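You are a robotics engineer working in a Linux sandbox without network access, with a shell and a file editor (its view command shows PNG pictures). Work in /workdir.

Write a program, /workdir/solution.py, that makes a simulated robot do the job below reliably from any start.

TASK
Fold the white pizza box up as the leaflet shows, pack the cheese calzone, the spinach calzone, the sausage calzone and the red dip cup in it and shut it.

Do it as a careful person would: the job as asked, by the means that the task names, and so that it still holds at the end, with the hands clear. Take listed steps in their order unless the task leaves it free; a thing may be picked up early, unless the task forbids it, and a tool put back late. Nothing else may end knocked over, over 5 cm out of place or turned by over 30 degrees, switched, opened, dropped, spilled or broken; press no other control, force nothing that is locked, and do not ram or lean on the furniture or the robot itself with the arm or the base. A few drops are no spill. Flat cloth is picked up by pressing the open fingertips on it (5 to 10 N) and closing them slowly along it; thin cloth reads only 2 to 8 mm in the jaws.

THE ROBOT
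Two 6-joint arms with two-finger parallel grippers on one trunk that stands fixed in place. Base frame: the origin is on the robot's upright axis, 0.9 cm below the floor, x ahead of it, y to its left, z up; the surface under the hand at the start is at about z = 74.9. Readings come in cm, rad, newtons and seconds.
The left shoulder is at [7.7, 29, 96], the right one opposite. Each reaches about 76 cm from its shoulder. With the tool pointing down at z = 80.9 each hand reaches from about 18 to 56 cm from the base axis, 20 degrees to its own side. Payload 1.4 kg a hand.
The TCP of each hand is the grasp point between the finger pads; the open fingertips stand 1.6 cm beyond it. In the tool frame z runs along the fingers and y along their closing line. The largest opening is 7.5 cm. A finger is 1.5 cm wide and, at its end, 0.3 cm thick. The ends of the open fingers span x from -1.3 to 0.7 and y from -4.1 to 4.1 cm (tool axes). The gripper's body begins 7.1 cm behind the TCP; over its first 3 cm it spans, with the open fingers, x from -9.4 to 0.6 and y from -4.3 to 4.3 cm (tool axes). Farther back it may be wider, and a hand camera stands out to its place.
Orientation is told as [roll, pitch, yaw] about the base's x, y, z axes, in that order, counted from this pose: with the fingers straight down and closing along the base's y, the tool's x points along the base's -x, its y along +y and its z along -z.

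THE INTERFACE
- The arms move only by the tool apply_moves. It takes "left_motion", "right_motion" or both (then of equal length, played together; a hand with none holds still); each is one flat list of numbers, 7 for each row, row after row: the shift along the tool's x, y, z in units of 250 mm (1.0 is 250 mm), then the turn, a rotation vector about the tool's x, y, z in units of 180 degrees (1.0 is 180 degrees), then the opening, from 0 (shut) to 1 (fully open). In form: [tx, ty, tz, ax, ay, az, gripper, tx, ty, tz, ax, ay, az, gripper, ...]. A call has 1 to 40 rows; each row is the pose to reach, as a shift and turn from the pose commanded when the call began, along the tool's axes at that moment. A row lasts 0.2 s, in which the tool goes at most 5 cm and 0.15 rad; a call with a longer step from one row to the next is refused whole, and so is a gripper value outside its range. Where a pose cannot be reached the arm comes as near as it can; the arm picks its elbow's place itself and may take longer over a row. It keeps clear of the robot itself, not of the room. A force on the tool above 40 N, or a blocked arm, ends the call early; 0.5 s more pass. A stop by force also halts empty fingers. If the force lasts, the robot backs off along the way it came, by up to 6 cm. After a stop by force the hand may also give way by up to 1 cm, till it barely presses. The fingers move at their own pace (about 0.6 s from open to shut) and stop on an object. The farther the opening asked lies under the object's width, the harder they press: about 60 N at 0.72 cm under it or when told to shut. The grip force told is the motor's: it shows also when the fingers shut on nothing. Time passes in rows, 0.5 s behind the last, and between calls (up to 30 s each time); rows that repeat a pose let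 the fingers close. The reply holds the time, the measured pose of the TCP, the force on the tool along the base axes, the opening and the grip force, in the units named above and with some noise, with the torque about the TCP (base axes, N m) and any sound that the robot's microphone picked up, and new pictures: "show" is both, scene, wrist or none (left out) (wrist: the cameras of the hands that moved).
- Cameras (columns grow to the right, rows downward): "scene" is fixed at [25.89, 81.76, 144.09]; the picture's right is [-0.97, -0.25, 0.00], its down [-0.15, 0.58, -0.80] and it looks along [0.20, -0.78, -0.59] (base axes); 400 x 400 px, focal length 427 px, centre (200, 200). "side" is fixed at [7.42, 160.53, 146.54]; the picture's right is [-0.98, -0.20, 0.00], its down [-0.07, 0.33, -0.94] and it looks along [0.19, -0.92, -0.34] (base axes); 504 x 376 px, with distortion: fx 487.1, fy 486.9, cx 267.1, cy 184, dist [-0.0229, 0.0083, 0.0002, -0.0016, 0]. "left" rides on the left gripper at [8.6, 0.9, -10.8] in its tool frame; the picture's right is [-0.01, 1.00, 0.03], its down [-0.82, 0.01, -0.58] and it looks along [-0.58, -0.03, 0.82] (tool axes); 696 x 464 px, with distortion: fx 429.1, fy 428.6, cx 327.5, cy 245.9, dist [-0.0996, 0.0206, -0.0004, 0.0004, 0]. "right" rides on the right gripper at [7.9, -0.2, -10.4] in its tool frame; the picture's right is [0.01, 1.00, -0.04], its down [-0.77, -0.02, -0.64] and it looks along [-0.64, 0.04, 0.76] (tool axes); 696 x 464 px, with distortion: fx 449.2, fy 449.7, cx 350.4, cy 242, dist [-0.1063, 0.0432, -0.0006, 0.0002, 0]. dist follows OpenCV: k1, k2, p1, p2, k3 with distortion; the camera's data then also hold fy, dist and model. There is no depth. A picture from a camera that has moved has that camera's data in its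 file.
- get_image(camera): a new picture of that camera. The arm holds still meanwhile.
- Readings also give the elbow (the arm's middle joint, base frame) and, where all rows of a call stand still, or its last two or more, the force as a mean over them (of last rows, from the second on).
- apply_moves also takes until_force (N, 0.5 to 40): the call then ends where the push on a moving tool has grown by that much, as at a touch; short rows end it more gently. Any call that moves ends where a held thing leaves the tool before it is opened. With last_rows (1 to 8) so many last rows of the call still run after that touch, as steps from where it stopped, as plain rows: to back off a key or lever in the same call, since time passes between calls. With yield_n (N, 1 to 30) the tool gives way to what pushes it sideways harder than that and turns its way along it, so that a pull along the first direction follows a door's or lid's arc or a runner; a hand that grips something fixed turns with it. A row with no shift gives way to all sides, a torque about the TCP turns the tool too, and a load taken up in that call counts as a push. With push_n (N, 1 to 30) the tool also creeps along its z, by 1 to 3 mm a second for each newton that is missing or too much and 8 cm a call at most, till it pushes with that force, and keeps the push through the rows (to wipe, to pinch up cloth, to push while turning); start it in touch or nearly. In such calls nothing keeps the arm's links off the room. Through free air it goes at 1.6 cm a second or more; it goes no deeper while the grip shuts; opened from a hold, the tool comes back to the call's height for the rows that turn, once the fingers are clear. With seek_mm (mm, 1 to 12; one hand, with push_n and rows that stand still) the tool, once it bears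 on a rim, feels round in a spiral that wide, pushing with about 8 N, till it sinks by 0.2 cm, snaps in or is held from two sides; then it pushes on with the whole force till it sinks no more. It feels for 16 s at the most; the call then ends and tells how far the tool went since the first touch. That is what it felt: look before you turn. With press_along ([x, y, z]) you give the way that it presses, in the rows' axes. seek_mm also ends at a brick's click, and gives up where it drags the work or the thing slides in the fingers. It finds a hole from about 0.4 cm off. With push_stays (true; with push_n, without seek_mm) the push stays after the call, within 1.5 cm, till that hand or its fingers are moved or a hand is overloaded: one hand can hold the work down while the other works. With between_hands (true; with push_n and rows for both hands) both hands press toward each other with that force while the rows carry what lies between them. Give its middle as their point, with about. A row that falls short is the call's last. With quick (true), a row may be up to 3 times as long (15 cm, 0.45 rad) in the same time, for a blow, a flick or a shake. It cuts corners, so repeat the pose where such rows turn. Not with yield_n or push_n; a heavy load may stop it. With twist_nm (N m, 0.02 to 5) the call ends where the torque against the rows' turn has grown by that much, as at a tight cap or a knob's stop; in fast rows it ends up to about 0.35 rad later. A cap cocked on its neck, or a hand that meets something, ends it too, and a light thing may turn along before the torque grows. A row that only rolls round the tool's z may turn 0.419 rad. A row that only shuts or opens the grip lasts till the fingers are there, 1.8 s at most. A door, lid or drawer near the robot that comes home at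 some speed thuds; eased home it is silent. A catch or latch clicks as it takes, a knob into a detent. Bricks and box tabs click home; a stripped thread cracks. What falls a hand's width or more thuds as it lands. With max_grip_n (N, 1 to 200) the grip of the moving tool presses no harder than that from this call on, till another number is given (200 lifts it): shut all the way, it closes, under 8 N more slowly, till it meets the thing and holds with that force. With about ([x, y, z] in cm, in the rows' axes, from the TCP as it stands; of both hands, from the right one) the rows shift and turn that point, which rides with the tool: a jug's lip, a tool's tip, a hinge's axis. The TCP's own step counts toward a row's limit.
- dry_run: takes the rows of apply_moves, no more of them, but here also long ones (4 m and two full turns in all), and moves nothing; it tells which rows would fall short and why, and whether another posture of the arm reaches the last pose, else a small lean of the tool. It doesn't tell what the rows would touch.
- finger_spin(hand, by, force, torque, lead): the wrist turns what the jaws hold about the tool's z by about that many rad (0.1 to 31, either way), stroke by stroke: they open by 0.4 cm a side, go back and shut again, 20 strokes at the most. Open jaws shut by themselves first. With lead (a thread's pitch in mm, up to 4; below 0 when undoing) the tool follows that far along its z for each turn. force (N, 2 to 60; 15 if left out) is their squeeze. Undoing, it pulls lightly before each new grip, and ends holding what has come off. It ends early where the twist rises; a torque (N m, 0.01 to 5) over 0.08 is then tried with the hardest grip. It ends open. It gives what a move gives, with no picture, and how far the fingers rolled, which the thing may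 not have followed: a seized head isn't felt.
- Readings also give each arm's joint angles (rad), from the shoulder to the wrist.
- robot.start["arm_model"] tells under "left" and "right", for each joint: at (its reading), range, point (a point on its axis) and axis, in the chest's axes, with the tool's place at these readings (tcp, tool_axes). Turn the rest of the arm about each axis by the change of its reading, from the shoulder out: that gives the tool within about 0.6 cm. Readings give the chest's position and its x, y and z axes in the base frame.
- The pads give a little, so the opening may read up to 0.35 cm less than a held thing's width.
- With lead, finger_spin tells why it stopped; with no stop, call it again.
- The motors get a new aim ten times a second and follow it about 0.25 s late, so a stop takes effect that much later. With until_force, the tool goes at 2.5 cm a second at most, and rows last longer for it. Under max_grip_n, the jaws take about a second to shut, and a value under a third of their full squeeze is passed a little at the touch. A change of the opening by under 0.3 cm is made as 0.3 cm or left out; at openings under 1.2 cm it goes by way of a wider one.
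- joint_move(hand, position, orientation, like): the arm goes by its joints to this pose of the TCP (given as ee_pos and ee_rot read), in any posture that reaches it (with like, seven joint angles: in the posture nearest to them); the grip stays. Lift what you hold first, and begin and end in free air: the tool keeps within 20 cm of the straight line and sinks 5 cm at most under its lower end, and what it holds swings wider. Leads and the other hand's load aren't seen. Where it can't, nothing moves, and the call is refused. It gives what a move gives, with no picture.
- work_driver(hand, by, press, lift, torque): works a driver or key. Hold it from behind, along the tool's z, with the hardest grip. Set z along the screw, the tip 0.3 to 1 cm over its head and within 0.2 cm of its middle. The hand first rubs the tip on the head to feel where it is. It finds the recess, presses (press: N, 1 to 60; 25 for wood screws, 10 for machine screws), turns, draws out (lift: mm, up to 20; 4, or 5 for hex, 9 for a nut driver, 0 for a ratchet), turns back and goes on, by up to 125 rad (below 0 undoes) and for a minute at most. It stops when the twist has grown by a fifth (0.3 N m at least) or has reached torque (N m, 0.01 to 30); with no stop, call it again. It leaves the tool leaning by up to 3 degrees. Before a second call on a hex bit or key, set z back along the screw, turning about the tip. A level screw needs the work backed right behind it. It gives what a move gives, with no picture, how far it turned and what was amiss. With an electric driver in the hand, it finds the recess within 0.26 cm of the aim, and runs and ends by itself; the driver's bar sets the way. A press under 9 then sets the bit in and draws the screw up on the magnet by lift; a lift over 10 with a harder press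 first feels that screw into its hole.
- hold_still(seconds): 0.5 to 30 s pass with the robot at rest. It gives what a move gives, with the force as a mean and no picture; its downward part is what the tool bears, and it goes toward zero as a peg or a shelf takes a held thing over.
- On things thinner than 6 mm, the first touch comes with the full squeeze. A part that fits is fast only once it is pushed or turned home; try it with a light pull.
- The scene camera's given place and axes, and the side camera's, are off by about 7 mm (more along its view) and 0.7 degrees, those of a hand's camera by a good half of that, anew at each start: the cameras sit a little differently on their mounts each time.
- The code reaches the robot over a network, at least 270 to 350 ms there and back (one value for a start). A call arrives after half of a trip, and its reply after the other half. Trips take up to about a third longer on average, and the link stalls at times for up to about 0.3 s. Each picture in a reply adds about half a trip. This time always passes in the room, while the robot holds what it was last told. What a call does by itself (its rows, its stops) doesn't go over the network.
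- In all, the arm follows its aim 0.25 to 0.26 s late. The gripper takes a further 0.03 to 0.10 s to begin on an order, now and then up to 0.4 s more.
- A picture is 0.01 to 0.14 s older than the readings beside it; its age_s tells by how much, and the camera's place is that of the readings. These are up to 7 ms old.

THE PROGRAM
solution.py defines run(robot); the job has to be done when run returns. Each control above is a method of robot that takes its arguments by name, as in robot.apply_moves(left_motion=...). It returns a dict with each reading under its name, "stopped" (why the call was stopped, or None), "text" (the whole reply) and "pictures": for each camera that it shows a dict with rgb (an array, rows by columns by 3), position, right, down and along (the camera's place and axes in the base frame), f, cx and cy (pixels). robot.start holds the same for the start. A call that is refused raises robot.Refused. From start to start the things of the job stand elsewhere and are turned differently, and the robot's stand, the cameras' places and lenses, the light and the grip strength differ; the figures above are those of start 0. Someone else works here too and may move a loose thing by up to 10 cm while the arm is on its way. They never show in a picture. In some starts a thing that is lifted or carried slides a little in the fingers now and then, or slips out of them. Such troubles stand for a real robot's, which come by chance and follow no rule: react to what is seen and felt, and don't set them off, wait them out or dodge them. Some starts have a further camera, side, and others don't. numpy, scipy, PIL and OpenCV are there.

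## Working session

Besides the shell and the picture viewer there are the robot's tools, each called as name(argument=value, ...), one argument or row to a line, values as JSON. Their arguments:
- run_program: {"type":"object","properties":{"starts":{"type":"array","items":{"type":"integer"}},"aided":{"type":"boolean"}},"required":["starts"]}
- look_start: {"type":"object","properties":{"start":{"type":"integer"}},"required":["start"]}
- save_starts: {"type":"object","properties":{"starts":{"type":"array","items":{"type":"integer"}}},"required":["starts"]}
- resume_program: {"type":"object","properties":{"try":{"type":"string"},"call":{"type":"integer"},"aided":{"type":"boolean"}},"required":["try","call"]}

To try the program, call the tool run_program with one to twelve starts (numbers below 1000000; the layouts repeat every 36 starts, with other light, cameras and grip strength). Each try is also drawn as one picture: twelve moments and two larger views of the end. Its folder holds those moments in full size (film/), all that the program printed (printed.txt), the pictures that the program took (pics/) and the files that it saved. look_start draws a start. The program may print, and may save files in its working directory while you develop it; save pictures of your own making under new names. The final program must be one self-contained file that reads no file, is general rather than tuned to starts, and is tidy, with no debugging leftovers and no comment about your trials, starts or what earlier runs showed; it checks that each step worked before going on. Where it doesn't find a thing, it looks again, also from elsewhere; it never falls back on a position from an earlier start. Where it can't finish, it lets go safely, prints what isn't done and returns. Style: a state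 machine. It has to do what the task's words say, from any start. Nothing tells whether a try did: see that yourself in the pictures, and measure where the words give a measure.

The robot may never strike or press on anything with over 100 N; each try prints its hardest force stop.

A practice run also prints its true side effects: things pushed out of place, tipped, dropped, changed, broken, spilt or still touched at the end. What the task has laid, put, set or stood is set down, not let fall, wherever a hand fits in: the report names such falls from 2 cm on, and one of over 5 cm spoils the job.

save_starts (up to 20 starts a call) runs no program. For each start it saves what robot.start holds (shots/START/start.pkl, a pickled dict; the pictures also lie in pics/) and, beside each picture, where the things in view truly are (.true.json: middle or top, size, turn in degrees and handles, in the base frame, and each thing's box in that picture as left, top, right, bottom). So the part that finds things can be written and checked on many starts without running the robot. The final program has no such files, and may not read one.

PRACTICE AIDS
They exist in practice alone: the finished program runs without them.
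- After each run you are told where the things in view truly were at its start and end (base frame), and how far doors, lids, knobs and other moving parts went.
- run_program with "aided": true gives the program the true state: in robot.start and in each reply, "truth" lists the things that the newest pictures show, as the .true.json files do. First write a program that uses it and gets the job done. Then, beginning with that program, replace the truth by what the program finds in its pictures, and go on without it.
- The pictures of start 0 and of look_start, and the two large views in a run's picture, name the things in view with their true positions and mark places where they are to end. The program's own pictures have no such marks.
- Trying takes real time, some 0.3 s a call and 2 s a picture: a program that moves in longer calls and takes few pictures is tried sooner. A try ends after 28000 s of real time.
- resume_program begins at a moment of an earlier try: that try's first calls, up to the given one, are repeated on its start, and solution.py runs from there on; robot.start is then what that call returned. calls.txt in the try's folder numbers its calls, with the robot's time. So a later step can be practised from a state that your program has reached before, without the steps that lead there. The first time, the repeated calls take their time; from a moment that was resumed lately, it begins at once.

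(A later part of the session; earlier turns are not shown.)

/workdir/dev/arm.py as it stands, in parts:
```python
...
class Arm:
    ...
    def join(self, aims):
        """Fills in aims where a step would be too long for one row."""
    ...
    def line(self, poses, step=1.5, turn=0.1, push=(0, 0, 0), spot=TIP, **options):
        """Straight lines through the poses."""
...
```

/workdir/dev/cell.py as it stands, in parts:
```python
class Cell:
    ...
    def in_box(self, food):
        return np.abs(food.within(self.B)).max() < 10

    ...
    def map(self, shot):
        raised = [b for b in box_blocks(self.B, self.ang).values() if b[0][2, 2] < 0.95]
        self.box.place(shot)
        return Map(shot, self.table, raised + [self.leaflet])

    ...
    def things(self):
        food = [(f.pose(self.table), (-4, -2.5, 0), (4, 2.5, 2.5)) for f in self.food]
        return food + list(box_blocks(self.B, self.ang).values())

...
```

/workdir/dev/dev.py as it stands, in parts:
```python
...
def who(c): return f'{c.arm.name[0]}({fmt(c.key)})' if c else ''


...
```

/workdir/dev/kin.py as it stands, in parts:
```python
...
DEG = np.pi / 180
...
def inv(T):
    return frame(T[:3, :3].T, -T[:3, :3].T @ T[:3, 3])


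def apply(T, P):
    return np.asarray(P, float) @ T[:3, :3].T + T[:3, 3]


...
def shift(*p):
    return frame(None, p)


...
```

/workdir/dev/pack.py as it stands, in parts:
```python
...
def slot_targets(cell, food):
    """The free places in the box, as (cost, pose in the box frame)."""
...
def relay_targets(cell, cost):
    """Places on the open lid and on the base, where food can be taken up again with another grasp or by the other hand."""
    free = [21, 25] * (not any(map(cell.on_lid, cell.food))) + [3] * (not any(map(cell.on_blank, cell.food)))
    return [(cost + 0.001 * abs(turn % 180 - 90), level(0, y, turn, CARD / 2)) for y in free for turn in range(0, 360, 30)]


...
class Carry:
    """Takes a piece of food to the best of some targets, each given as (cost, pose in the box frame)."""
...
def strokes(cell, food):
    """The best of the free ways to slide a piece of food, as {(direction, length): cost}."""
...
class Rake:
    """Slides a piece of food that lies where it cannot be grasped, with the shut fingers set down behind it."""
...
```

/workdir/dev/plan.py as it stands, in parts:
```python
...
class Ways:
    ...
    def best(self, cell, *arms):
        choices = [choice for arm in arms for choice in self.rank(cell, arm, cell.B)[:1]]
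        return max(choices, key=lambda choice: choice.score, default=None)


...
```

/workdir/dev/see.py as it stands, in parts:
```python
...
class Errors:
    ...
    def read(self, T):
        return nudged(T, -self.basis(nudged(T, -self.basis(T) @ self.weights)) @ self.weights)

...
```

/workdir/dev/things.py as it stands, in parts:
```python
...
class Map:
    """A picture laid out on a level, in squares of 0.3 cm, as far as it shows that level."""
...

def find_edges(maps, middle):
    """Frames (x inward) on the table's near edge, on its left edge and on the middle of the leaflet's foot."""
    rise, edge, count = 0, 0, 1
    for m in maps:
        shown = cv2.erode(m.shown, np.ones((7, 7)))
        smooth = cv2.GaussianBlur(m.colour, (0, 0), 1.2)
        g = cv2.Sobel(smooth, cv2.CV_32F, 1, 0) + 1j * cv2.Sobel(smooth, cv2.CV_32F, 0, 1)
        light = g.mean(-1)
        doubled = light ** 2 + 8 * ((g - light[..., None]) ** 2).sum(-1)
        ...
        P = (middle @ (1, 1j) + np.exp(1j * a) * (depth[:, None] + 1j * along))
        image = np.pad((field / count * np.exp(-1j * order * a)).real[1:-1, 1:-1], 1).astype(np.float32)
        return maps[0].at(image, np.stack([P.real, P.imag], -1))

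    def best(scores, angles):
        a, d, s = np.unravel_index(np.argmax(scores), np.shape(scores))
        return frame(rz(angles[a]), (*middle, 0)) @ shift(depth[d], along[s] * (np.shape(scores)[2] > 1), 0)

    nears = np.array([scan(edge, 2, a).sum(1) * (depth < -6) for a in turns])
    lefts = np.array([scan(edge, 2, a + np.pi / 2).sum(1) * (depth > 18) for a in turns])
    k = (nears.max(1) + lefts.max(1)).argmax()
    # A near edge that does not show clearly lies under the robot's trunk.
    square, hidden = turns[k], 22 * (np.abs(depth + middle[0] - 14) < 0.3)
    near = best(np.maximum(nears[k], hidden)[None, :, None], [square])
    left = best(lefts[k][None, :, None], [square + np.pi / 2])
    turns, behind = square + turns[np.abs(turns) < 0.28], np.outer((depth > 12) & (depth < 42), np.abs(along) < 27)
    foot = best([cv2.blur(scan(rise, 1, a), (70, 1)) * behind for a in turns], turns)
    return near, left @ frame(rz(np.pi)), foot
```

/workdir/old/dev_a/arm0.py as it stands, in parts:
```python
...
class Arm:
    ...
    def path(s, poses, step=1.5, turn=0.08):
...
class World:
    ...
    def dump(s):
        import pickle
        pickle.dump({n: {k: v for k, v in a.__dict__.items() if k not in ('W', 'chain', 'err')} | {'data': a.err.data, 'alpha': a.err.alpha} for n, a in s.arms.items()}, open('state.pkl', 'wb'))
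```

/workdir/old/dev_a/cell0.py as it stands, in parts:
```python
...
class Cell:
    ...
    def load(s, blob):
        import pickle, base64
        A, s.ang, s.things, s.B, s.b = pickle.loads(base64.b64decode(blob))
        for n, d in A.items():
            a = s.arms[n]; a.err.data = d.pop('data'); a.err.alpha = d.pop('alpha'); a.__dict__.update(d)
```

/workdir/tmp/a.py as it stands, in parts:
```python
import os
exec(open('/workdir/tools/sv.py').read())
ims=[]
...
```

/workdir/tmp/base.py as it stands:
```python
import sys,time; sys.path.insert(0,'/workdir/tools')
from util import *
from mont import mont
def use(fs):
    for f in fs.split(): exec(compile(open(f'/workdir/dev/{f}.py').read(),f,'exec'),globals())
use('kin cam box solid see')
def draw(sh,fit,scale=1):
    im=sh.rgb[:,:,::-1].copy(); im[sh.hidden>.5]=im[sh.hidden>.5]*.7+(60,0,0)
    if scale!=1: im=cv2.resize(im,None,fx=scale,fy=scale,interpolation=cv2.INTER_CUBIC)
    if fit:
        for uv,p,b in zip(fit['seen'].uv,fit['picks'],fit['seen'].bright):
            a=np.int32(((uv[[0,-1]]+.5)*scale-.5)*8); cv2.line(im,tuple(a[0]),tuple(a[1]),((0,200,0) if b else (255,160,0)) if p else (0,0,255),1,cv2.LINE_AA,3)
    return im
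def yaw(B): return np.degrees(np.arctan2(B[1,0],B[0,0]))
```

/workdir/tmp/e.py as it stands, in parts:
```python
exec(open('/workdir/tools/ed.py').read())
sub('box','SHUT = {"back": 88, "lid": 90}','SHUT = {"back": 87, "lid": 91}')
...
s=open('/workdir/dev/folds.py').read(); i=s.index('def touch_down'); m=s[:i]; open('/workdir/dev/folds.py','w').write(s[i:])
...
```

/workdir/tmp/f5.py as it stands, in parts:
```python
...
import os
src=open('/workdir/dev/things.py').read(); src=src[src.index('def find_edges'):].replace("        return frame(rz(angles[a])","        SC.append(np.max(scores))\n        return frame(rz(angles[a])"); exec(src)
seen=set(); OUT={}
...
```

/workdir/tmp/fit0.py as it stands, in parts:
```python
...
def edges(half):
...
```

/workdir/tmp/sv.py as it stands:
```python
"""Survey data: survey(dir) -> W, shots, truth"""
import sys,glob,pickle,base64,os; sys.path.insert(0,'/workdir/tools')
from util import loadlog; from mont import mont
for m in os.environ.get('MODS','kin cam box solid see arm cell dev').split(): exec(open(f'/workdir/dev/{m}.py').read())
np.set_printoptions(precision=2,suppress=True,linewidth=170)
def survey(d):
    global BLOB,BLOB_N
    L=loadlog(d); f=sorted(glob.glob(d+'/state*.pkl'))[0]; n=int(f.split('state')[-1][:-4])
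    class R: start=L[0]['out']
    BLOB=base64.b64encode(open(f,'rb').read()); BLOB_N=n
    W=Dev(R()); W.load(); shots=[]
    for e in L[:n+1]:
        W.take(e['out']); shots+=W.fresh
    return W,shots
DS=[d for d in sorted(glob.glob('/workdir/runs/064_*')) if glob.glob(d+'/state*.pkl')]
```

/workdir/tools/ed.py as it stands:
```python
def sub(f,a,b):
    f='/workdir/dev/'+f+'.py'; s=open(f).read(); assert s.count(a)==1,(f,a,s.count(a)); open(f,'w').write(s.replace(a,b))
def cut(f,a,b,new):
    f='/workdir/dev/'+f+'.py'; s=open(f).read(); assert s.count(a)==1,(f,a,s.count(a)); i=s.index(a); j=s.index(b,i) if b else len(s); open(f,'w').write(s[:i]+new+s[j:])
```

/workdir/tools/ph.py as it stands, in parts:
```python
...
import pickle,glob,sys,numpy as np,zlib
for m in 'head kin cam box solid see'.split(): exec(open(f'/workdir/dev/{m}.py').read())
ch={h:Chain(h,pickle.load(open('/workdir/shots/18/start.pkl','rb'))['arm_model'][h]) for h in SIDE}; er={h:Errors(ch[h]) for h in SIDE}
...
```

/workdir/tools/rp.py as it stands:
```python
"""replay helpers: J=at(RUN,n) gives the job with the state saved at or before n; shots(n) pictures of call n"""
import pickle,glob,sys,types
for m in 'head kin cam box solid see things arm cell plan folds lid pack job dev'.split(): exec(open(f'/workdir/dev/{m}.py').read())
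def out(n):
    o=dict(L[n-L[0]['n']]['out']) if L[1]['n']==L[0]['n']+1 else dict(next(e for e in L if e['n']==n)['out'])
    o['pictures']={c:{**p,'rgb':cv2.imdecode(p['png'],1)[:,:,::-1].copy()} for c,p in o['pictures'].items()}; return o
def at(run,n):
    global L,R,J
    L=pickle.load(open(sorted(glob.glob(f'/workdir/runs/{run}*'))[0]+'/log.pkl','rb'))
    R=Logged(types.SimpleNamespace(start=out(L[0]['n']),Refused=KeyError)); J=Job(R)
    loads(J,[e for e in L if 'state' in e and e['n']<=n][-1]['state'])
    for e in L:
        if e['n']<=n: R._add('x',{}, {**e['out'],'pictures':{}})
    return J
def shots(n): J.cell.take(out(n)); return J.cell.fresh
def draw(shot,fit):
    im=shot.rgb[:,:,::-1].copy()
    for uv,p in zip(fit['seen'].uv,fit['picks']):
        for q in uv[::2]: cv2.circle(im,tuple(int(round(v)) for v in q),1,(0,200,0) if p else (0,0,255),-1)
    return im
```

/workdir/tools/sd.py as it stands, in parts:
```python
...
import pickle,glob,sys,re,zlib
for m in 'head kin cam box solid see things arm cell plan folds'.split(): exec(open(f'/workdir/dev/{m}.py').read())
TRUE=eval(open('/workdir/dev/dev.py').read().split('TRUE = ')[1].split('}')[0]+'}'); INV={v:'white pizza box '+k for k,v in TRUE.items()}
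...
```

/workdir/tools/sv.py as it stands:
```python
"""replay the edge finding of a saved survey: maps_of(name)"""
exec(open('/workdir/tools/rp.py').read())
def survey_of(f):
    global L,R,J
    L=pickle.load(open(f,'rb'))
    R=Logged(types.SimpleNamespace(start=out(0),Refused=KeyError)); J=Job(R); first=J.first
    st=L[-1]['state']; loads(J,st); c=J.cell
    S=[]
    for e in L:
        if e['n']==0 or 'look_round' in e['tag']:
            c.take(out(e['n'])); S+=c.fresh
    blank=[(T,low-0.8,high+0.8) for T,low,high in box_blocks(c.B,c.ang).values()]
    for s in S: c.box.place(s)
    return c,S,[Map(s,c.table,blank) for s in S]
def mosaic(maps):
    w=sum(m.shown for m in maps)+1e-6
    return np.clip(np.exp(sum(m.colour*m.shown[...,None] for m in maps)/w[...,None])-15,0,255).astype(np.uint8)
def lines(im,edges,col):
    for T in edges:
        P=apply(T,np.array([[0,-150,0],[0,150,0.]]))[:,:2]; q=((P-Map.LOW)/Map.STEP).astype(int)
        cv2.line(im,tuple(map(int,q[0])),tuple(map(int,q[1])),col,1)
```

View /workdir/tmp/a.png

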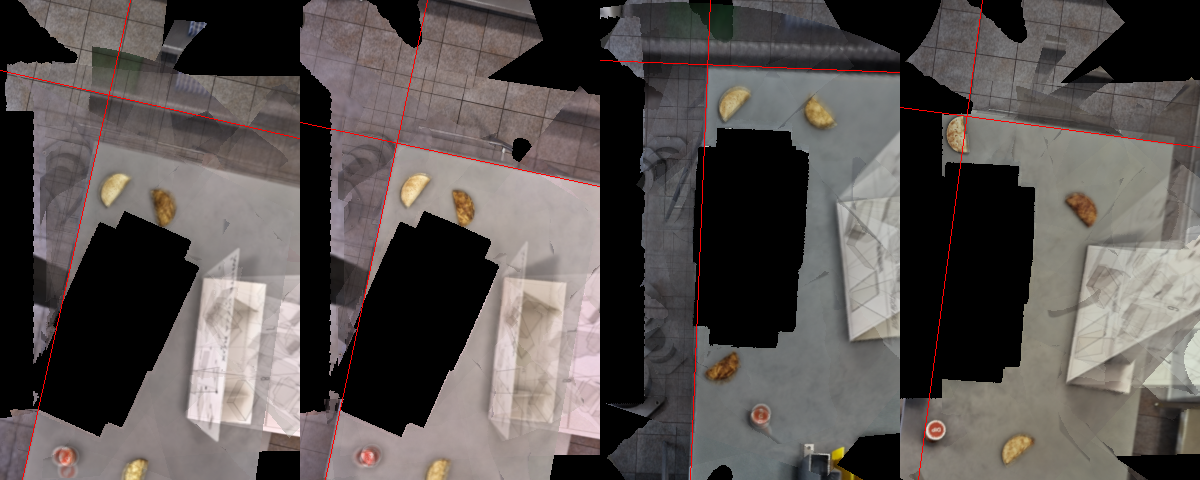

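```bash
cd /workdir && cat > tmp/b.py <<'E'
import os
exec(open('/workdir/tools/sv.py').read())
os.makedirs('/workdir/tmp/fields',exist_ok=True)
fs=sorted(glob.glob('/workdir/tmp/surveys/*.pkl'))
seen={}
for f in fs: seen[int(f.split('start')[1][:-4])]=f
todo=[seen[k] for k in sorted(seen)][int(sys.argv[1])::2]
for f in todo:
    try: c,S,M=survey_of(f)
    except Exception as e: print(f,repr(e)); continue
    pickle.dump(dict(maps=[(m.shown.astype(np.uint8),m.colour.astype(np.float16),m.eye) for m in M],cams=[s.camera for s in S],B=c.B,edges=c.edges,foot=c.leaflet[0],food=[(x.kind,x.place) for x in c.food]),open('/workdir/tmp/fields/'+os.path.basename(f),'wb'))
E
export OMP_NUM_THREADS=1; (python3 tmp/b.py 0 & python3 tmp/b.py 1; wait); ls tmp/fields | wc -l; cat runs/092_start368/notes.txt | cut -c1-200 | tail -42
```

```text
/workdir/tmp/surveys/070_start25.pkl KeyError('state')
/workdir/tmp/surveys/070_start37.pkl KeyError('state')
/workdir/tmp/surveys/077_start20.pkl KeyError('state')
/workdir/tmp/surveys/070_start65.pkl KeyError('state')
65
[178] 158 Ear fe- l(15,0,270) r(0,26,15,90,135) v0.85 sw155/7 ^155 fe-=81(80) s-=74(73) | 43.8 14.2 177 e0.3,0.4,0
[197] 178 Ear be+ l(15,270,90) r(-6,26,42,45,180) v0.81 sw171/7 ^171 be+=90(91) s+=74(76) | 43.9 14.6 177 e0.4,0.2,-0
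[205] 197 Move s+ l(0,-1,-3,1)  v0.93 ^87 s+=84(85) be+=90(90) | 37.7 18.1 177 e0.5,0.3,1
[227] 205 Ear be- l(15,315,90) r(6,26,30,90,135) v0.67 sw160/7 ^160 be-=84(85) s-=73(72) | 37.8 18.4 178 e0.5,0.3,-1
[234] 227 Move s- l(0,1,0,1)  v1.00 ^86 s-=82(82) be-=84(84) | 37.9 18.4 177 e0.3,0.4,-0
[267]   heard click, click
[275] 234 Roll front l(0,1,5) r(0,4,30,90,270) v0.26 sw171/8 sw259/8 ^91 front=90(90) rim=81(86) inner=98(94) s+=89(89) s-=89(89) fe+=90(90) fe-=90(90) | 38.6 19.3 175 e0.3,0.1,0
[291] 275 Pinch w- r(10,-1,0,46)  v0.85 ^45 w-=19(19) | 38.1 19.2 173 e0.3,0.4,0
[319] 291 Sweep w- r(40,-1,0,-4) l(0,22,30,270,180) v0.33 m0.0 sw78/5 sw163/6 ^172 w-=97(98) | 37.9 19.0 173 e0.5,0.4,0
[328] 319 Move s+ l(10,1,0,1)  v0.95 ^89 s+=89(89) be+=90(89) | 42.5 15.3 176 e0.4,0.3,-0
[345] 328 Pinch w+ r(-10,1,0,36)  v0.72 ^40 w+=16(14) | 42.6 15.2 176 e0.3,0.3,-0
[375] 345 Sweep w+ r(-40,1,0,-4) l(0,22,42,315,180) v0.38 m-0.2 sw76/6 sw167/7 ^172 w+=99(100) | 42.8 14.5 178 e0.4,0.4,-1
[390] 375 Pinch flap r(10,-1,-4,46)  v0.84 ^48 flap=22(24) | 42.9 15.4 177 e0.5,0.5,-0
[416] 390 Sweep flap r(10,-1,0,-20) l(0,18,15,315,180) v0.93 m0.0 sw78/6 sw129/3 ^135 flap=76(81) | 42.9 15.2 177 e0.5,0.7,-0
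[423] 416 Move w+ r(0,1,0,1)  v1.00 ^99 w+=92(94) | 42.7 15.7 177 e0.3,0.3,-0
[428]   hover calzone  shown 0.88 off 0.11 score 0.84
[445] 423 Carry calzone [ 40. -56.] r(0,-7,-30,0,0,4) v0.54 to [3.1 5.5]180 w4.83 d[-0.2  0.  -0. ] seen [3.8 5.5] 0.4 true [3.5 5.6 1.1] 0
[451]   hover cup  shown 1.00 off 0.35 score 0.70
[464] 445 Carry cup [ 16. -53.] r(200,0,5,0,0,21) v0.68 to [ 0. 25.]-90 w5.4 d[-0.2 -0.1  0.2] seen [ 0.3 25.3] 0.2 true [-0.  25.2  1.4] 0
[469]   hover cup  shown 1.00 off 0.32 score 0.76
[485] 464 Carry cup [ 41. -10.] l(320,0,-25,0,0,30) v0.87 to [-5.2  6.2]180 w5.43 d[ 0.1 -0.1  0.1] seen [-5.   5.3] 0.2 true [-5.   5.5  1.4] 0
[488]   hover calzone  shown 0.84 off 0.40 score 0.80
[502] 485 Carry calzone [61. 16.] l(0,-7,-25,0,0,2) v0.12 to [ 5.1 -3.1]90 w4.75 d[ 0.1 -0.   0.4] seen [ 4.9 -3.4] 0.2 true [ 4.9 -3.2  1.1] 0
[502] FAULT PACK a calzone is out of reach
[513] RECOVER [42.7 15.9 75. ] 178 ([43.0, 16.0, 75.0], 177.0) inland 20.3 ca[38. 19.] ca[39. 11.] ca[23. 37.] cu[48. 10.]
[513] FAULT PACK a calzone is out of reach
[524] RECOVER [42.7 15.8 75. ] 178 ([43.0, 16.0, 75.0], 177.0) inland 20.3 ca[38. 19.] ca[39. 11.] ca[23. 37.] cu[48. 10.]
[524] FAULT PACK a calzone is out of reach
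[535] RECOVER [42.7 15.9 75. ] 178 ([43.0, 16.0, 75.0], 177.0) inland 20.3 ca[38. 19.] ca[39. 11.] ca[23. 37.] cu[48. 10.]
[535] FAULT PACK a calzone is out of reach
[546] RECOVER [42.7 15.9 75.1] 178 ([43.0, 16.0, 75.0], 177.0) inland 20.3 ca[38. 19.] ca[39. 11.] ca[23. 37.] cu[48. 10.]
[546] FAULT PACK a calzone is out of reach
[557] RECOVER [42.7 15.9 75.1] 178 ([43.0, 16.0, 75.0], 177.0) inland 20.3 ca[38. 19.] ca[39. 11.] ca[23. 37.] cu[48. 10.]
[557] FAULT PACK a calzone is out of reach
[568] RECOVER [42.8 16.  75.1] 178 ([43.0, 16.0, 75.0], 177.0) inland 20.3 ca[38. 19.] ca[39. 11.] ca[23. 37.] cu[48. 10.]
[568] FAULT PACK a calzone is out of reach
[579] RECOVER [42.8 16.  75.1] 178 ([43.0, 16.0, 75.0], 177.0) inland 20.3 ca[38. 19.] ca[39. 11.] ca[23. 37.] cu[48. 10.]
[579] FAULT PACK a calzone is out of reach
[590] RECOVER [42.8 16.  75.1] 178 ([43.0, 16.0, 75.0], 177.0) inland 20.3 ca[38. 19.] ca[39. 11.] ca[23. 37.] cu[48. 10.]
[590] FAULT PACK a calzone is out of reach
[601] RECOVER [42.8 16.  75.1] 178 ([43.0, 16.0, 75.0], 177.0) inland 20.4 ca[38. 19.] ca[39. 11.] ca[23. 37.] cu[48. 10.]
[601] END PACK faults 9 cpu 230
```

```bash
cd /workdir && cat > tools/fe.py <<'E'
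import os,pickle,glob,sys,types
for m in 'head kin cam box solid see things'.split(): exec(open(f'/workdir/dev/{m}.py').read())
def field(f):
    d=pickle.load(open(f,'rb')); M=[]
    for shown,colour,eye in d['maps']:
        m=Map.__new__(Map); m.shown=shown.astype(np.float32); m.colour=colour.astype(np.float32); m.eye=eye; M.append(m)
    d['maps']=M; return d
def mosaic(maps):
    w=sum(m.shown for m in maps)+1e-6
    return np.clip(np.exp(sum(m.colour*m.shown[...,None] for m in maps)/w[...,None])-15,0,255).astype(np.uint8)
def lines(im,edges,col,span=150):
    for T in edges:
        P=apply(T,np.array([[0,-span,0],[0,span,0.]]))[:,:2]; q=((P-Map.LOW)/Map.STEP).astype(int)
        cv2.line(im,tuple(map(int,q[0])),tuple(map(int,q[1])),col,2)
FS=sorted(glob.glob('/workdir/tmp/fields/*.pkl'),key=lambda f:(int(f.split('start')[1][:-4])%36,f))
def sheet(ims,name,cols=11):
    ims=ims+[ims[0]*0]*(-len(ims)%cols)
    cv2.imwrite(name,np.vstack([np.hstack(ims[k:k+cols]) for k in range(0,len(ims),cols)]))
def tile(d,f,edges):
    im=mosaic(d['maps']).copy(); lines(im,edges[:2],(255,0,0)); lines(im,edges[2:],(0,0,255),22)
    im=cv2.resize(im[::-1,:,::-1],(170,272),interpolation=cv2.INTER_AREA); cv2.putText(im,f.split('start')[1][:-4],(2,14),0,0.5,(0,255,255),1); return im
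E
cat > tmp/a.py <<'E'
exec(open('/workdir/tools/fe.py').read())
ims=[]
for f in FS:
    d=field(f); ims.append(tile(d,f,[*d['edges'],d['foot']]))
sheet(ims[:33],'/workdir/tmp/a.png'); sheet(ims[33:],'/workdir/tmp/b.png')
E
python3 tmp/a.py
```

```text
(no output)
```

View /workdir/tmp/a.png

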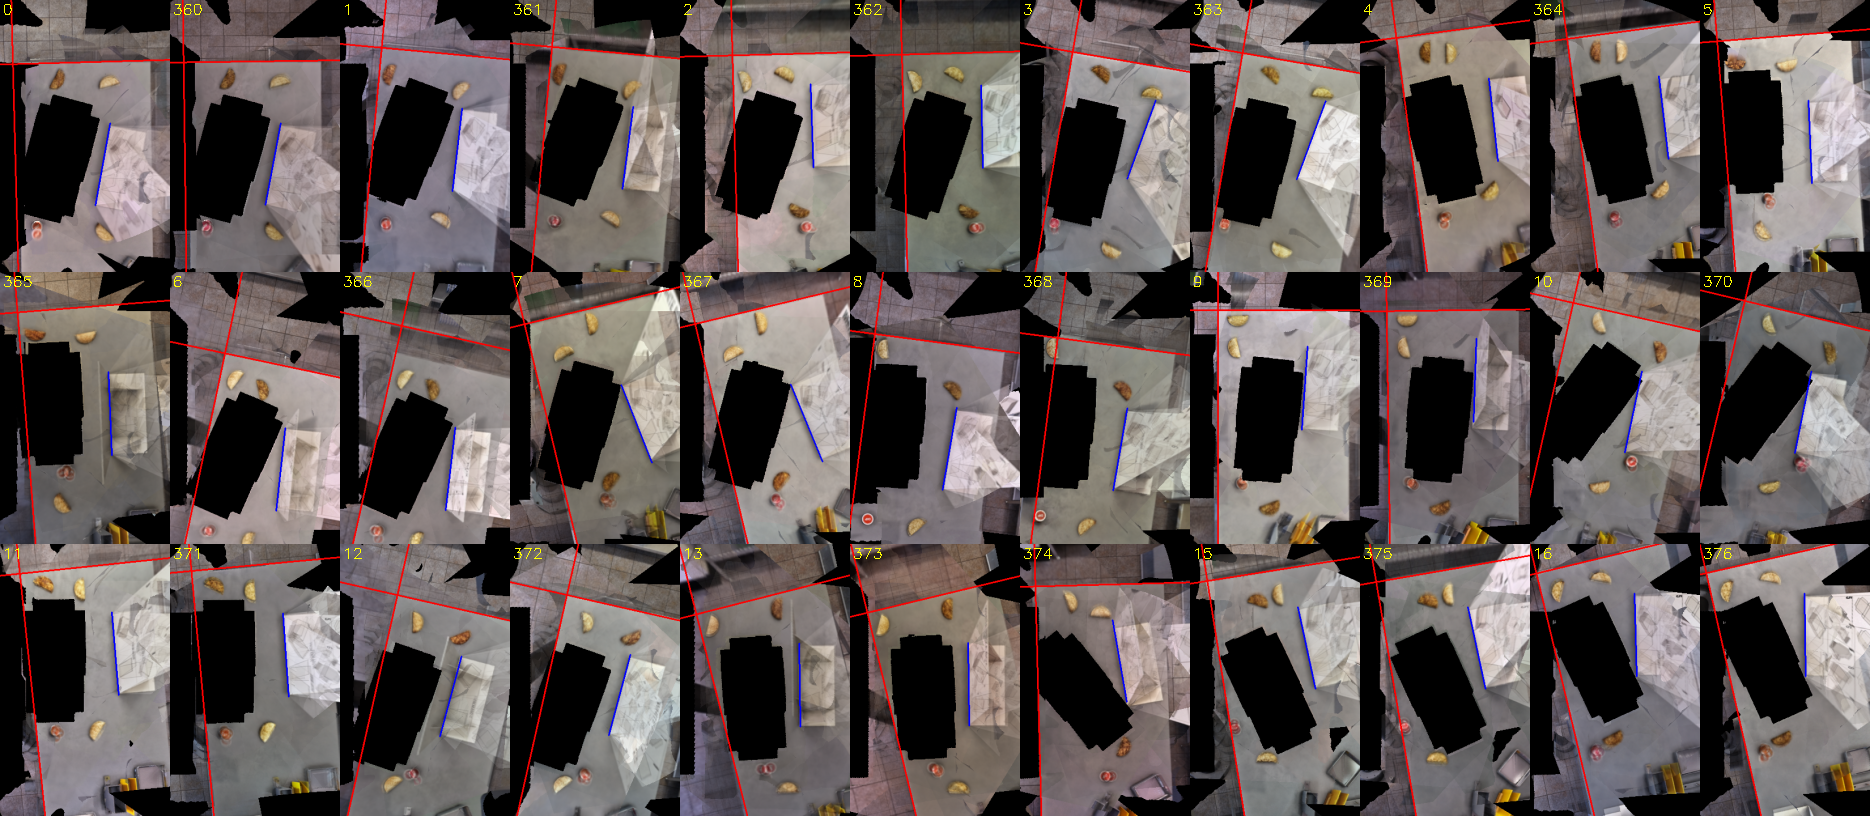

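View /workdir/tmp/b.png

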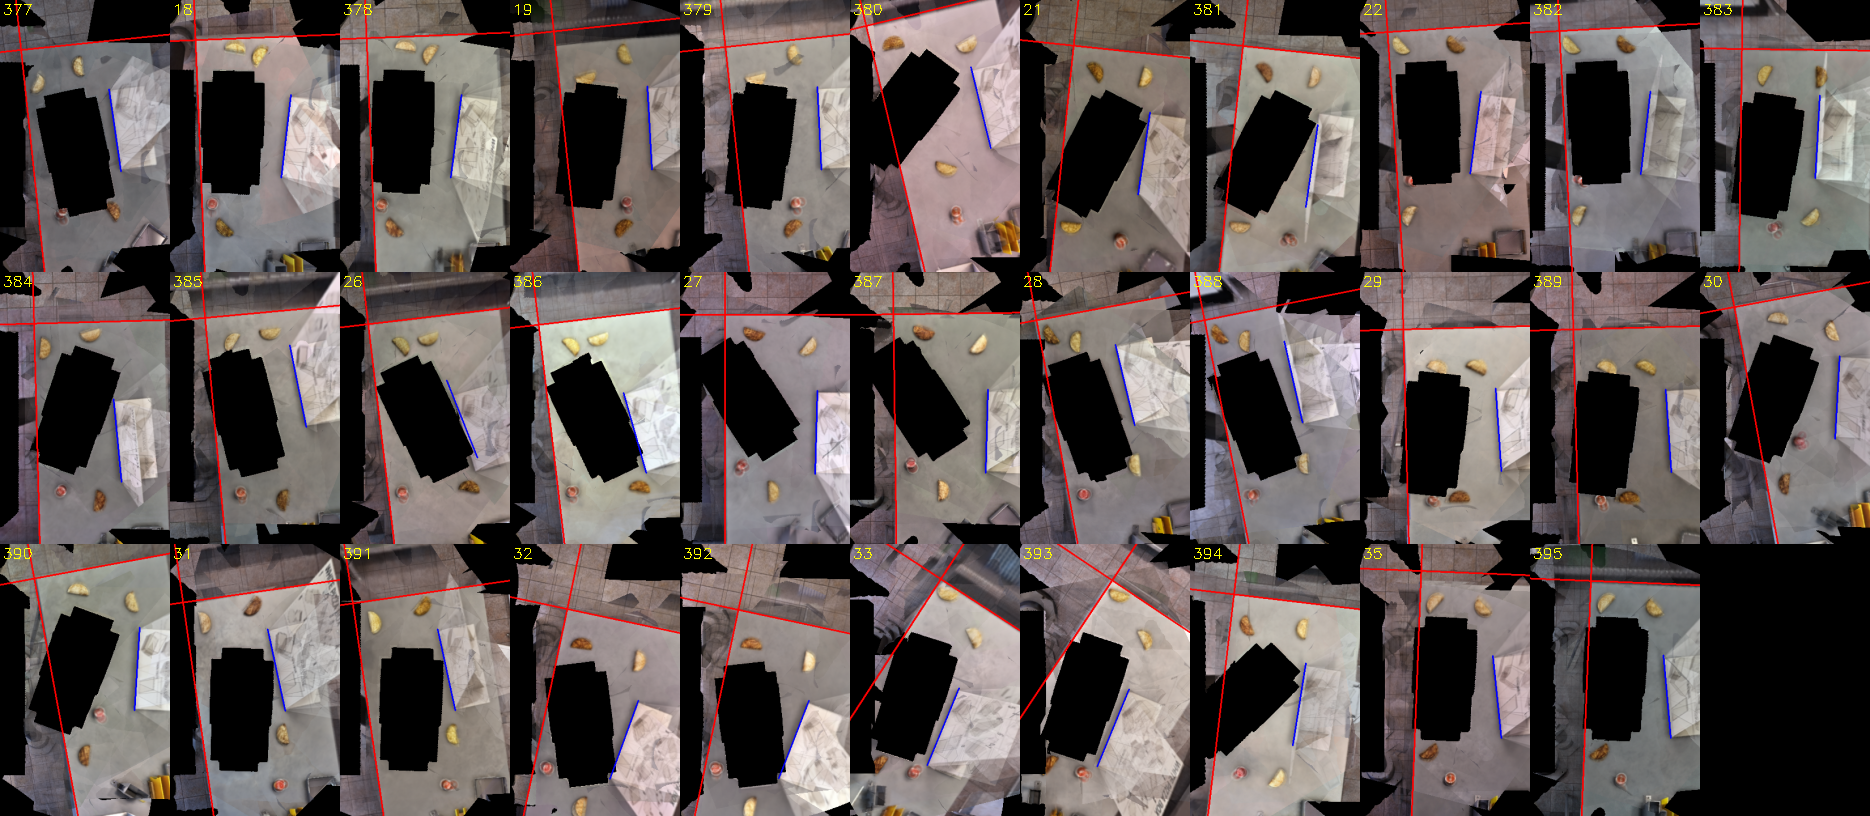

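```bash
cd /workdir && cat > tmp/a.py <<'E'
exec(open('/workdir/tools/fe.py').read())
src=open('/workdir/dev/things.py').read(); src=src[src.index('def find_edges'):].replace("    # A near edge that","    global PROF; PROF=(depth,nears[k],lefts[k],turns[k])\n    # A near edge that"); exec(src)
from scipy.signal import find_peaks
P={}
for f in FS:
    d=field(f); e=find_edges(d['maps'],d['B'][:2,3]); depth,n,l,a=PROF; P[f]=PROF
    pk=lambda v:' '.join(f'{depth[i]:.0f}:{v[i]:.0f}' for i in find_peaks(v,height=9,distance=8)[0])
    print(f.split('start')[1][:-4].rjust(3),'L',pk(l).ljust(70),'N',pk(n))
E
python3 tmp/a.py
```

```text
  0 L 28:9 42:64 45:9 49:32 55:17                                            N -29:10 -17:14
360 L 43:66 51:34 56:26                                                      N -23:13 -16:16
  1 L 40:65 43:34 46:17 58:15                                                N -38:9 -24:21 -20:57 -13:16
361 L 40:68 44:35 48:35 59:17                                                N -38:9 -20:54 -13:18
  2 L 45:50 58:32                                                            N -31:11 -23:20 -20:13 -15:67
362 L 45:57 50:21 58:13 61:42                                                N -31:10 -20:17 -15:77
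  3 L 47:66 50:22 53:12 56:24                                                N -17:39
363 L 30:13 47:68 50:19 53:23 58:13                                          N -17:38
  4 L 19:20 43:11 48:40 55:32                                                N -22:16 -17:104
364 L 47:63 52:20 55:44 58:30                                                N -31:10 -23:28 -17:90
  5 L 40:48 45:28 57:14                                                      N -15:31
365 L 26:9 40:50 43:29 55:17                                                 N -14:50
  6 L 43:58 48:29 60:37                                                      N -18:70 -15:11
366 L 43:59 47:34 52:17 58:58                                                N -23:18 -18:51
  7 L 51:72 57:48 61:14                                                      N -20:60
367 L 51:63 58:31                                                            N -19:56
  8 L 38:67 48:20 54:18                                                      N -21:9 -8:10
368 L 37:38 40:18 50:20 55:21                                                N -20:10 -8:23
  9 L 39:10 46:9 49:37 51:21                                                 N -29:13 -27:91 -22:16
369 L 49:58 53:18                                                            N -27:119 -22:14
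 10 L 42:45 48:23 59:23                                                      N -32:13 -23:37
370 L 43:65 52:13                                                            N -23:34
 11 L 39:51 42:34                                                            N -14:32
371 L 40:51 43:17                                                            N -22:12 -14:36
 12 L 49:60 52:16 55:18 60:15                                                N -13:51
372 L 24:15 49:84 52:43                                                      N -28:21 -14:29
 13 L 42:49 46:23 54:23 58:30 61:25                                          N -20:83
373 L 42:57 48:17 55:12 60:22                                                N -32:25 -20:77
374 L 49:43 52:25                                                            N 
 15 L 54:70 57:28 60:10                                                      N -23:21 -21:83
375 L 53:64                                                                  N -26:21 -21:90
 16 L 43:50                                                                  N -21:21 -19:62 -14:10
376 L 37:13 43:71                                                            N -18:79 -13:12
377 L 48:19 52:16                                                            N -31:11 -22:85
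 18 L 40:49 47:31 58:18                                                      N -18:87 -11:14
378 L 38:16 41:42 46:16 58:17                                                N -26:14 -17:58
 19 L 29:9 46:79 53:78 58:29                                                 N -32:12 -17:9 -14:54
379 L 30:11 45:56 54:47 60:32                                                N -14:53
380 L 43:52 48:18 52:11                                                      N -17:56
 21 L 47:63 55:15                                                            N -36:10 -24:17 -21:83
381 L 39:10 47:84 52:15                                                      N -21:78
 22 L 27:11 40:64 46:21 51:18                                                N -19:88
382 L 27:13 40:58 45:20 55:31                                                N -18:85
383 L 47:52 50:28 54:15                                                      N -28:10 -15:43
384 L 38:59 40:14 47:17 58:20                                                N -31:37 -23:85 -14:10
385 L 35:10 43:58 49:20 52:27 59:52                                          N -14:71
 26 L 36:13 45:76 49:9 53:64 60:49                                           N -24:29 -21:122
386 L 36:11 45:84 52:12 58:45                                                N -21:120 -9:10
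 27 L 52:36 56:13 61:23                                                      N -35:10 -32:12 -22:11 -17:87
387 L 39:11 53:31                                                            N -17:72
 28 L 25:13 46:56 51:18                                                      N -16:78
388 L 46:33 52:22 59:15                                                      N -26:12 -16:54
 29 L 30:11 46:69 49:18 53:39 61:24                                          N -20:21 -16:53
389 L 30:11 47:57 49:11 54:30 58:21                                          N -22:11 -15:49
 30 L 44:53 49:32 53:14                                                      N -25:21 -19:21 -16:72
390 L 44:62                                                                  N -35:10 -16:75 -10:11
 31 L 52:42 55:12                                                            N -24:52 -16:16
391 L 31:12 51:51                                                            N -31:10 -24:83 -17:13
 32 L 36:13 49:64 52:14 58:28 61:26                                          N -39:9 -26:10 -17:66
392 L 49:71 58:55                                                            N -16:66
 33 L 39:12 52:63 59:31                                                      N -38:12 -36:16 -26:14 -22:24 -19:46
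393 L 24:11 43:10 49:10 51:56 55:32                                          N -35:14 -20:51
394 L 48:77 52:35 55:27 59:10                                                N -17:56
 35 L 36:13 42:21 47:25 59:18                                                N -32:12 -29:23 -20:16 -14:61
395 L 37:11 42:58 45:52 49:59                                                N -14:57
```

```bash
cd /workdir && python3 - <<'E'
exec(open('/workdir/tools/ed.py').read())
sub('things','(depth < -6)','(depth < -11)')
sub('things','''    left = best(lefts[k][None, :, None], [square + np.pi / 2])
''','''    # The first clear line is the table's; those beyond it belong to the floor and the furniture next to it.
    left = best(np.minimum(lefts[k], 0.65 * lefts[k].max())[None, :, None], [square + np.pi / 2])
''')
E
cat > tmp/a.py <<'E'
exec(open('/workdir/tools/fe.py').read())
for f in FS:
    d=field(f); e=find_edges(d['maps'],d['B'][:2,3]); inl=lambda T:apply(inv(T),np.array([40,0,0.]))[0]
    if max(abs(inl(e[i])-inl(d['edges'][i])) for i in (0,1))>1.3: print(f.split('start')[1][:-4],[(round(inl(d['edges'][i])),round(inl(e[i]))) for i in (0,1)])
E
python3 tmp/a.py
cat > tmp/b.py <<'E'
exec(open('/workdir/tools/rp.py').read())
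J=at('092_start368',502); c=J.cell
f=[f for f in c.food if not c.in_box(f)][0]; print(f.place,f.yaw/DEG)
print(strokes(c,f)); 
c.edges[0]=c.edges[0]@shift(-7,0,0)
print(strokes(c,f)); r=Rake(c,f); print(who(r.choice))
k=Carry(c,f,slot_targets(c,f)); print(k.ease,k.score)
k=Carry(c,f,relay_targets(c,0.3)); print(k.ease,k.score)
E
python3 tmp/b.py; ./ln 088_start8 'Carry|Rake|END'
```

```text
366 [(12, 12), (48, 33)]
368 [(20, 27), (41, 41)]
374 [(24, 26), (56, 56)]
19 [(4, 4), (62, 54)]
380 [(10, 10), (68, 66)]
35 [(4, 4), (64, 58)]
395 [(4, 4), (58, 57)]
[22.7  37.35] 95.5
{}
{(300, 11): np.float64(-0.33913656774540013), (300, 6): np.float64(-0.16691843590423516), (280, 17): np.float64(-0.11413988427323019), (280, 11): np.float64(0.05999967643724857), (280, 6): np.float64(0.191649574944476)}
l(300,11,1.5,42,0,90)
-9.0 -9.0
-9.0 -9.0
== 088_start8
[43] 35 Rake che [23. 37.] l(320,6,1.5,42,330,90) v1.21 true [24. 37.] 95.0 [29. 33.] 95.0
[95] 86 Carry calzone [29. 33.] l(180,0,0,0,0,33) v0.20 to [0. 3.]-90 seen [  0.3 -26.8] 0.2 true [ -0.6 -26.9   0.8] 0
[132] 118 Carry calzone [29. 33.] l(0,0,0,0,0,27) v0.20 to [0. 3.]90 w4.92 d[0.  0.  0.2] seen [0.1 3. ] 0.4 true [-0.1  2.7  1.1] 0
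[149] 132 Carry calzone [28.  3.] r(180,0,0,0,0,5) v0.78 to [-15.7  44.4]92 w4.75 d[-0.  0. -0.] seen [-15.8  45.2] 0.2 true [-16.3  45.    0.8] 0
[668] 649 Carry cup [ 16. -53.] r(0,0,-15,0,0,27) v0.69 to [5.1 5.5]-90 w5.45 d[-0.1  0.   0.1] seen [5.3 6.5] 0.4 true [5.1 6.3 1.4] 0
[688] 668 Carry calzone [ 40. -56.] r(0,-14,-40,0,0,4) v0.57 to [-5.1  3.3]-90 w5.05 d[ 0.1 -0.   0.1] seen [-5.   3.6] 0.3 true [-4.8  3.7  1.1] 0
[707] 688 Carry calzone [ 42. -40.] r(0,0,-30,0,-1.2,3) v0.52 to [ 5.1 -3.1]-90 w4.55 d[-0.1 -0.  -0. ] seen [ 4.3 -3.1] 0.3 true [ 5.  -3.1  1.1] 0
[723] 707 Carry calzone [60. 16.] l(0,14,-25,5,0,1) v0.16 to [-3.1 -5. ]180 w4.88 d[-0.1 -0.  -0.1] seen [-2.5 -4.9] 0.2 true [-2.8 -4.7  1.1] 0
[888] END SHUT faults 1 cpu 236
```

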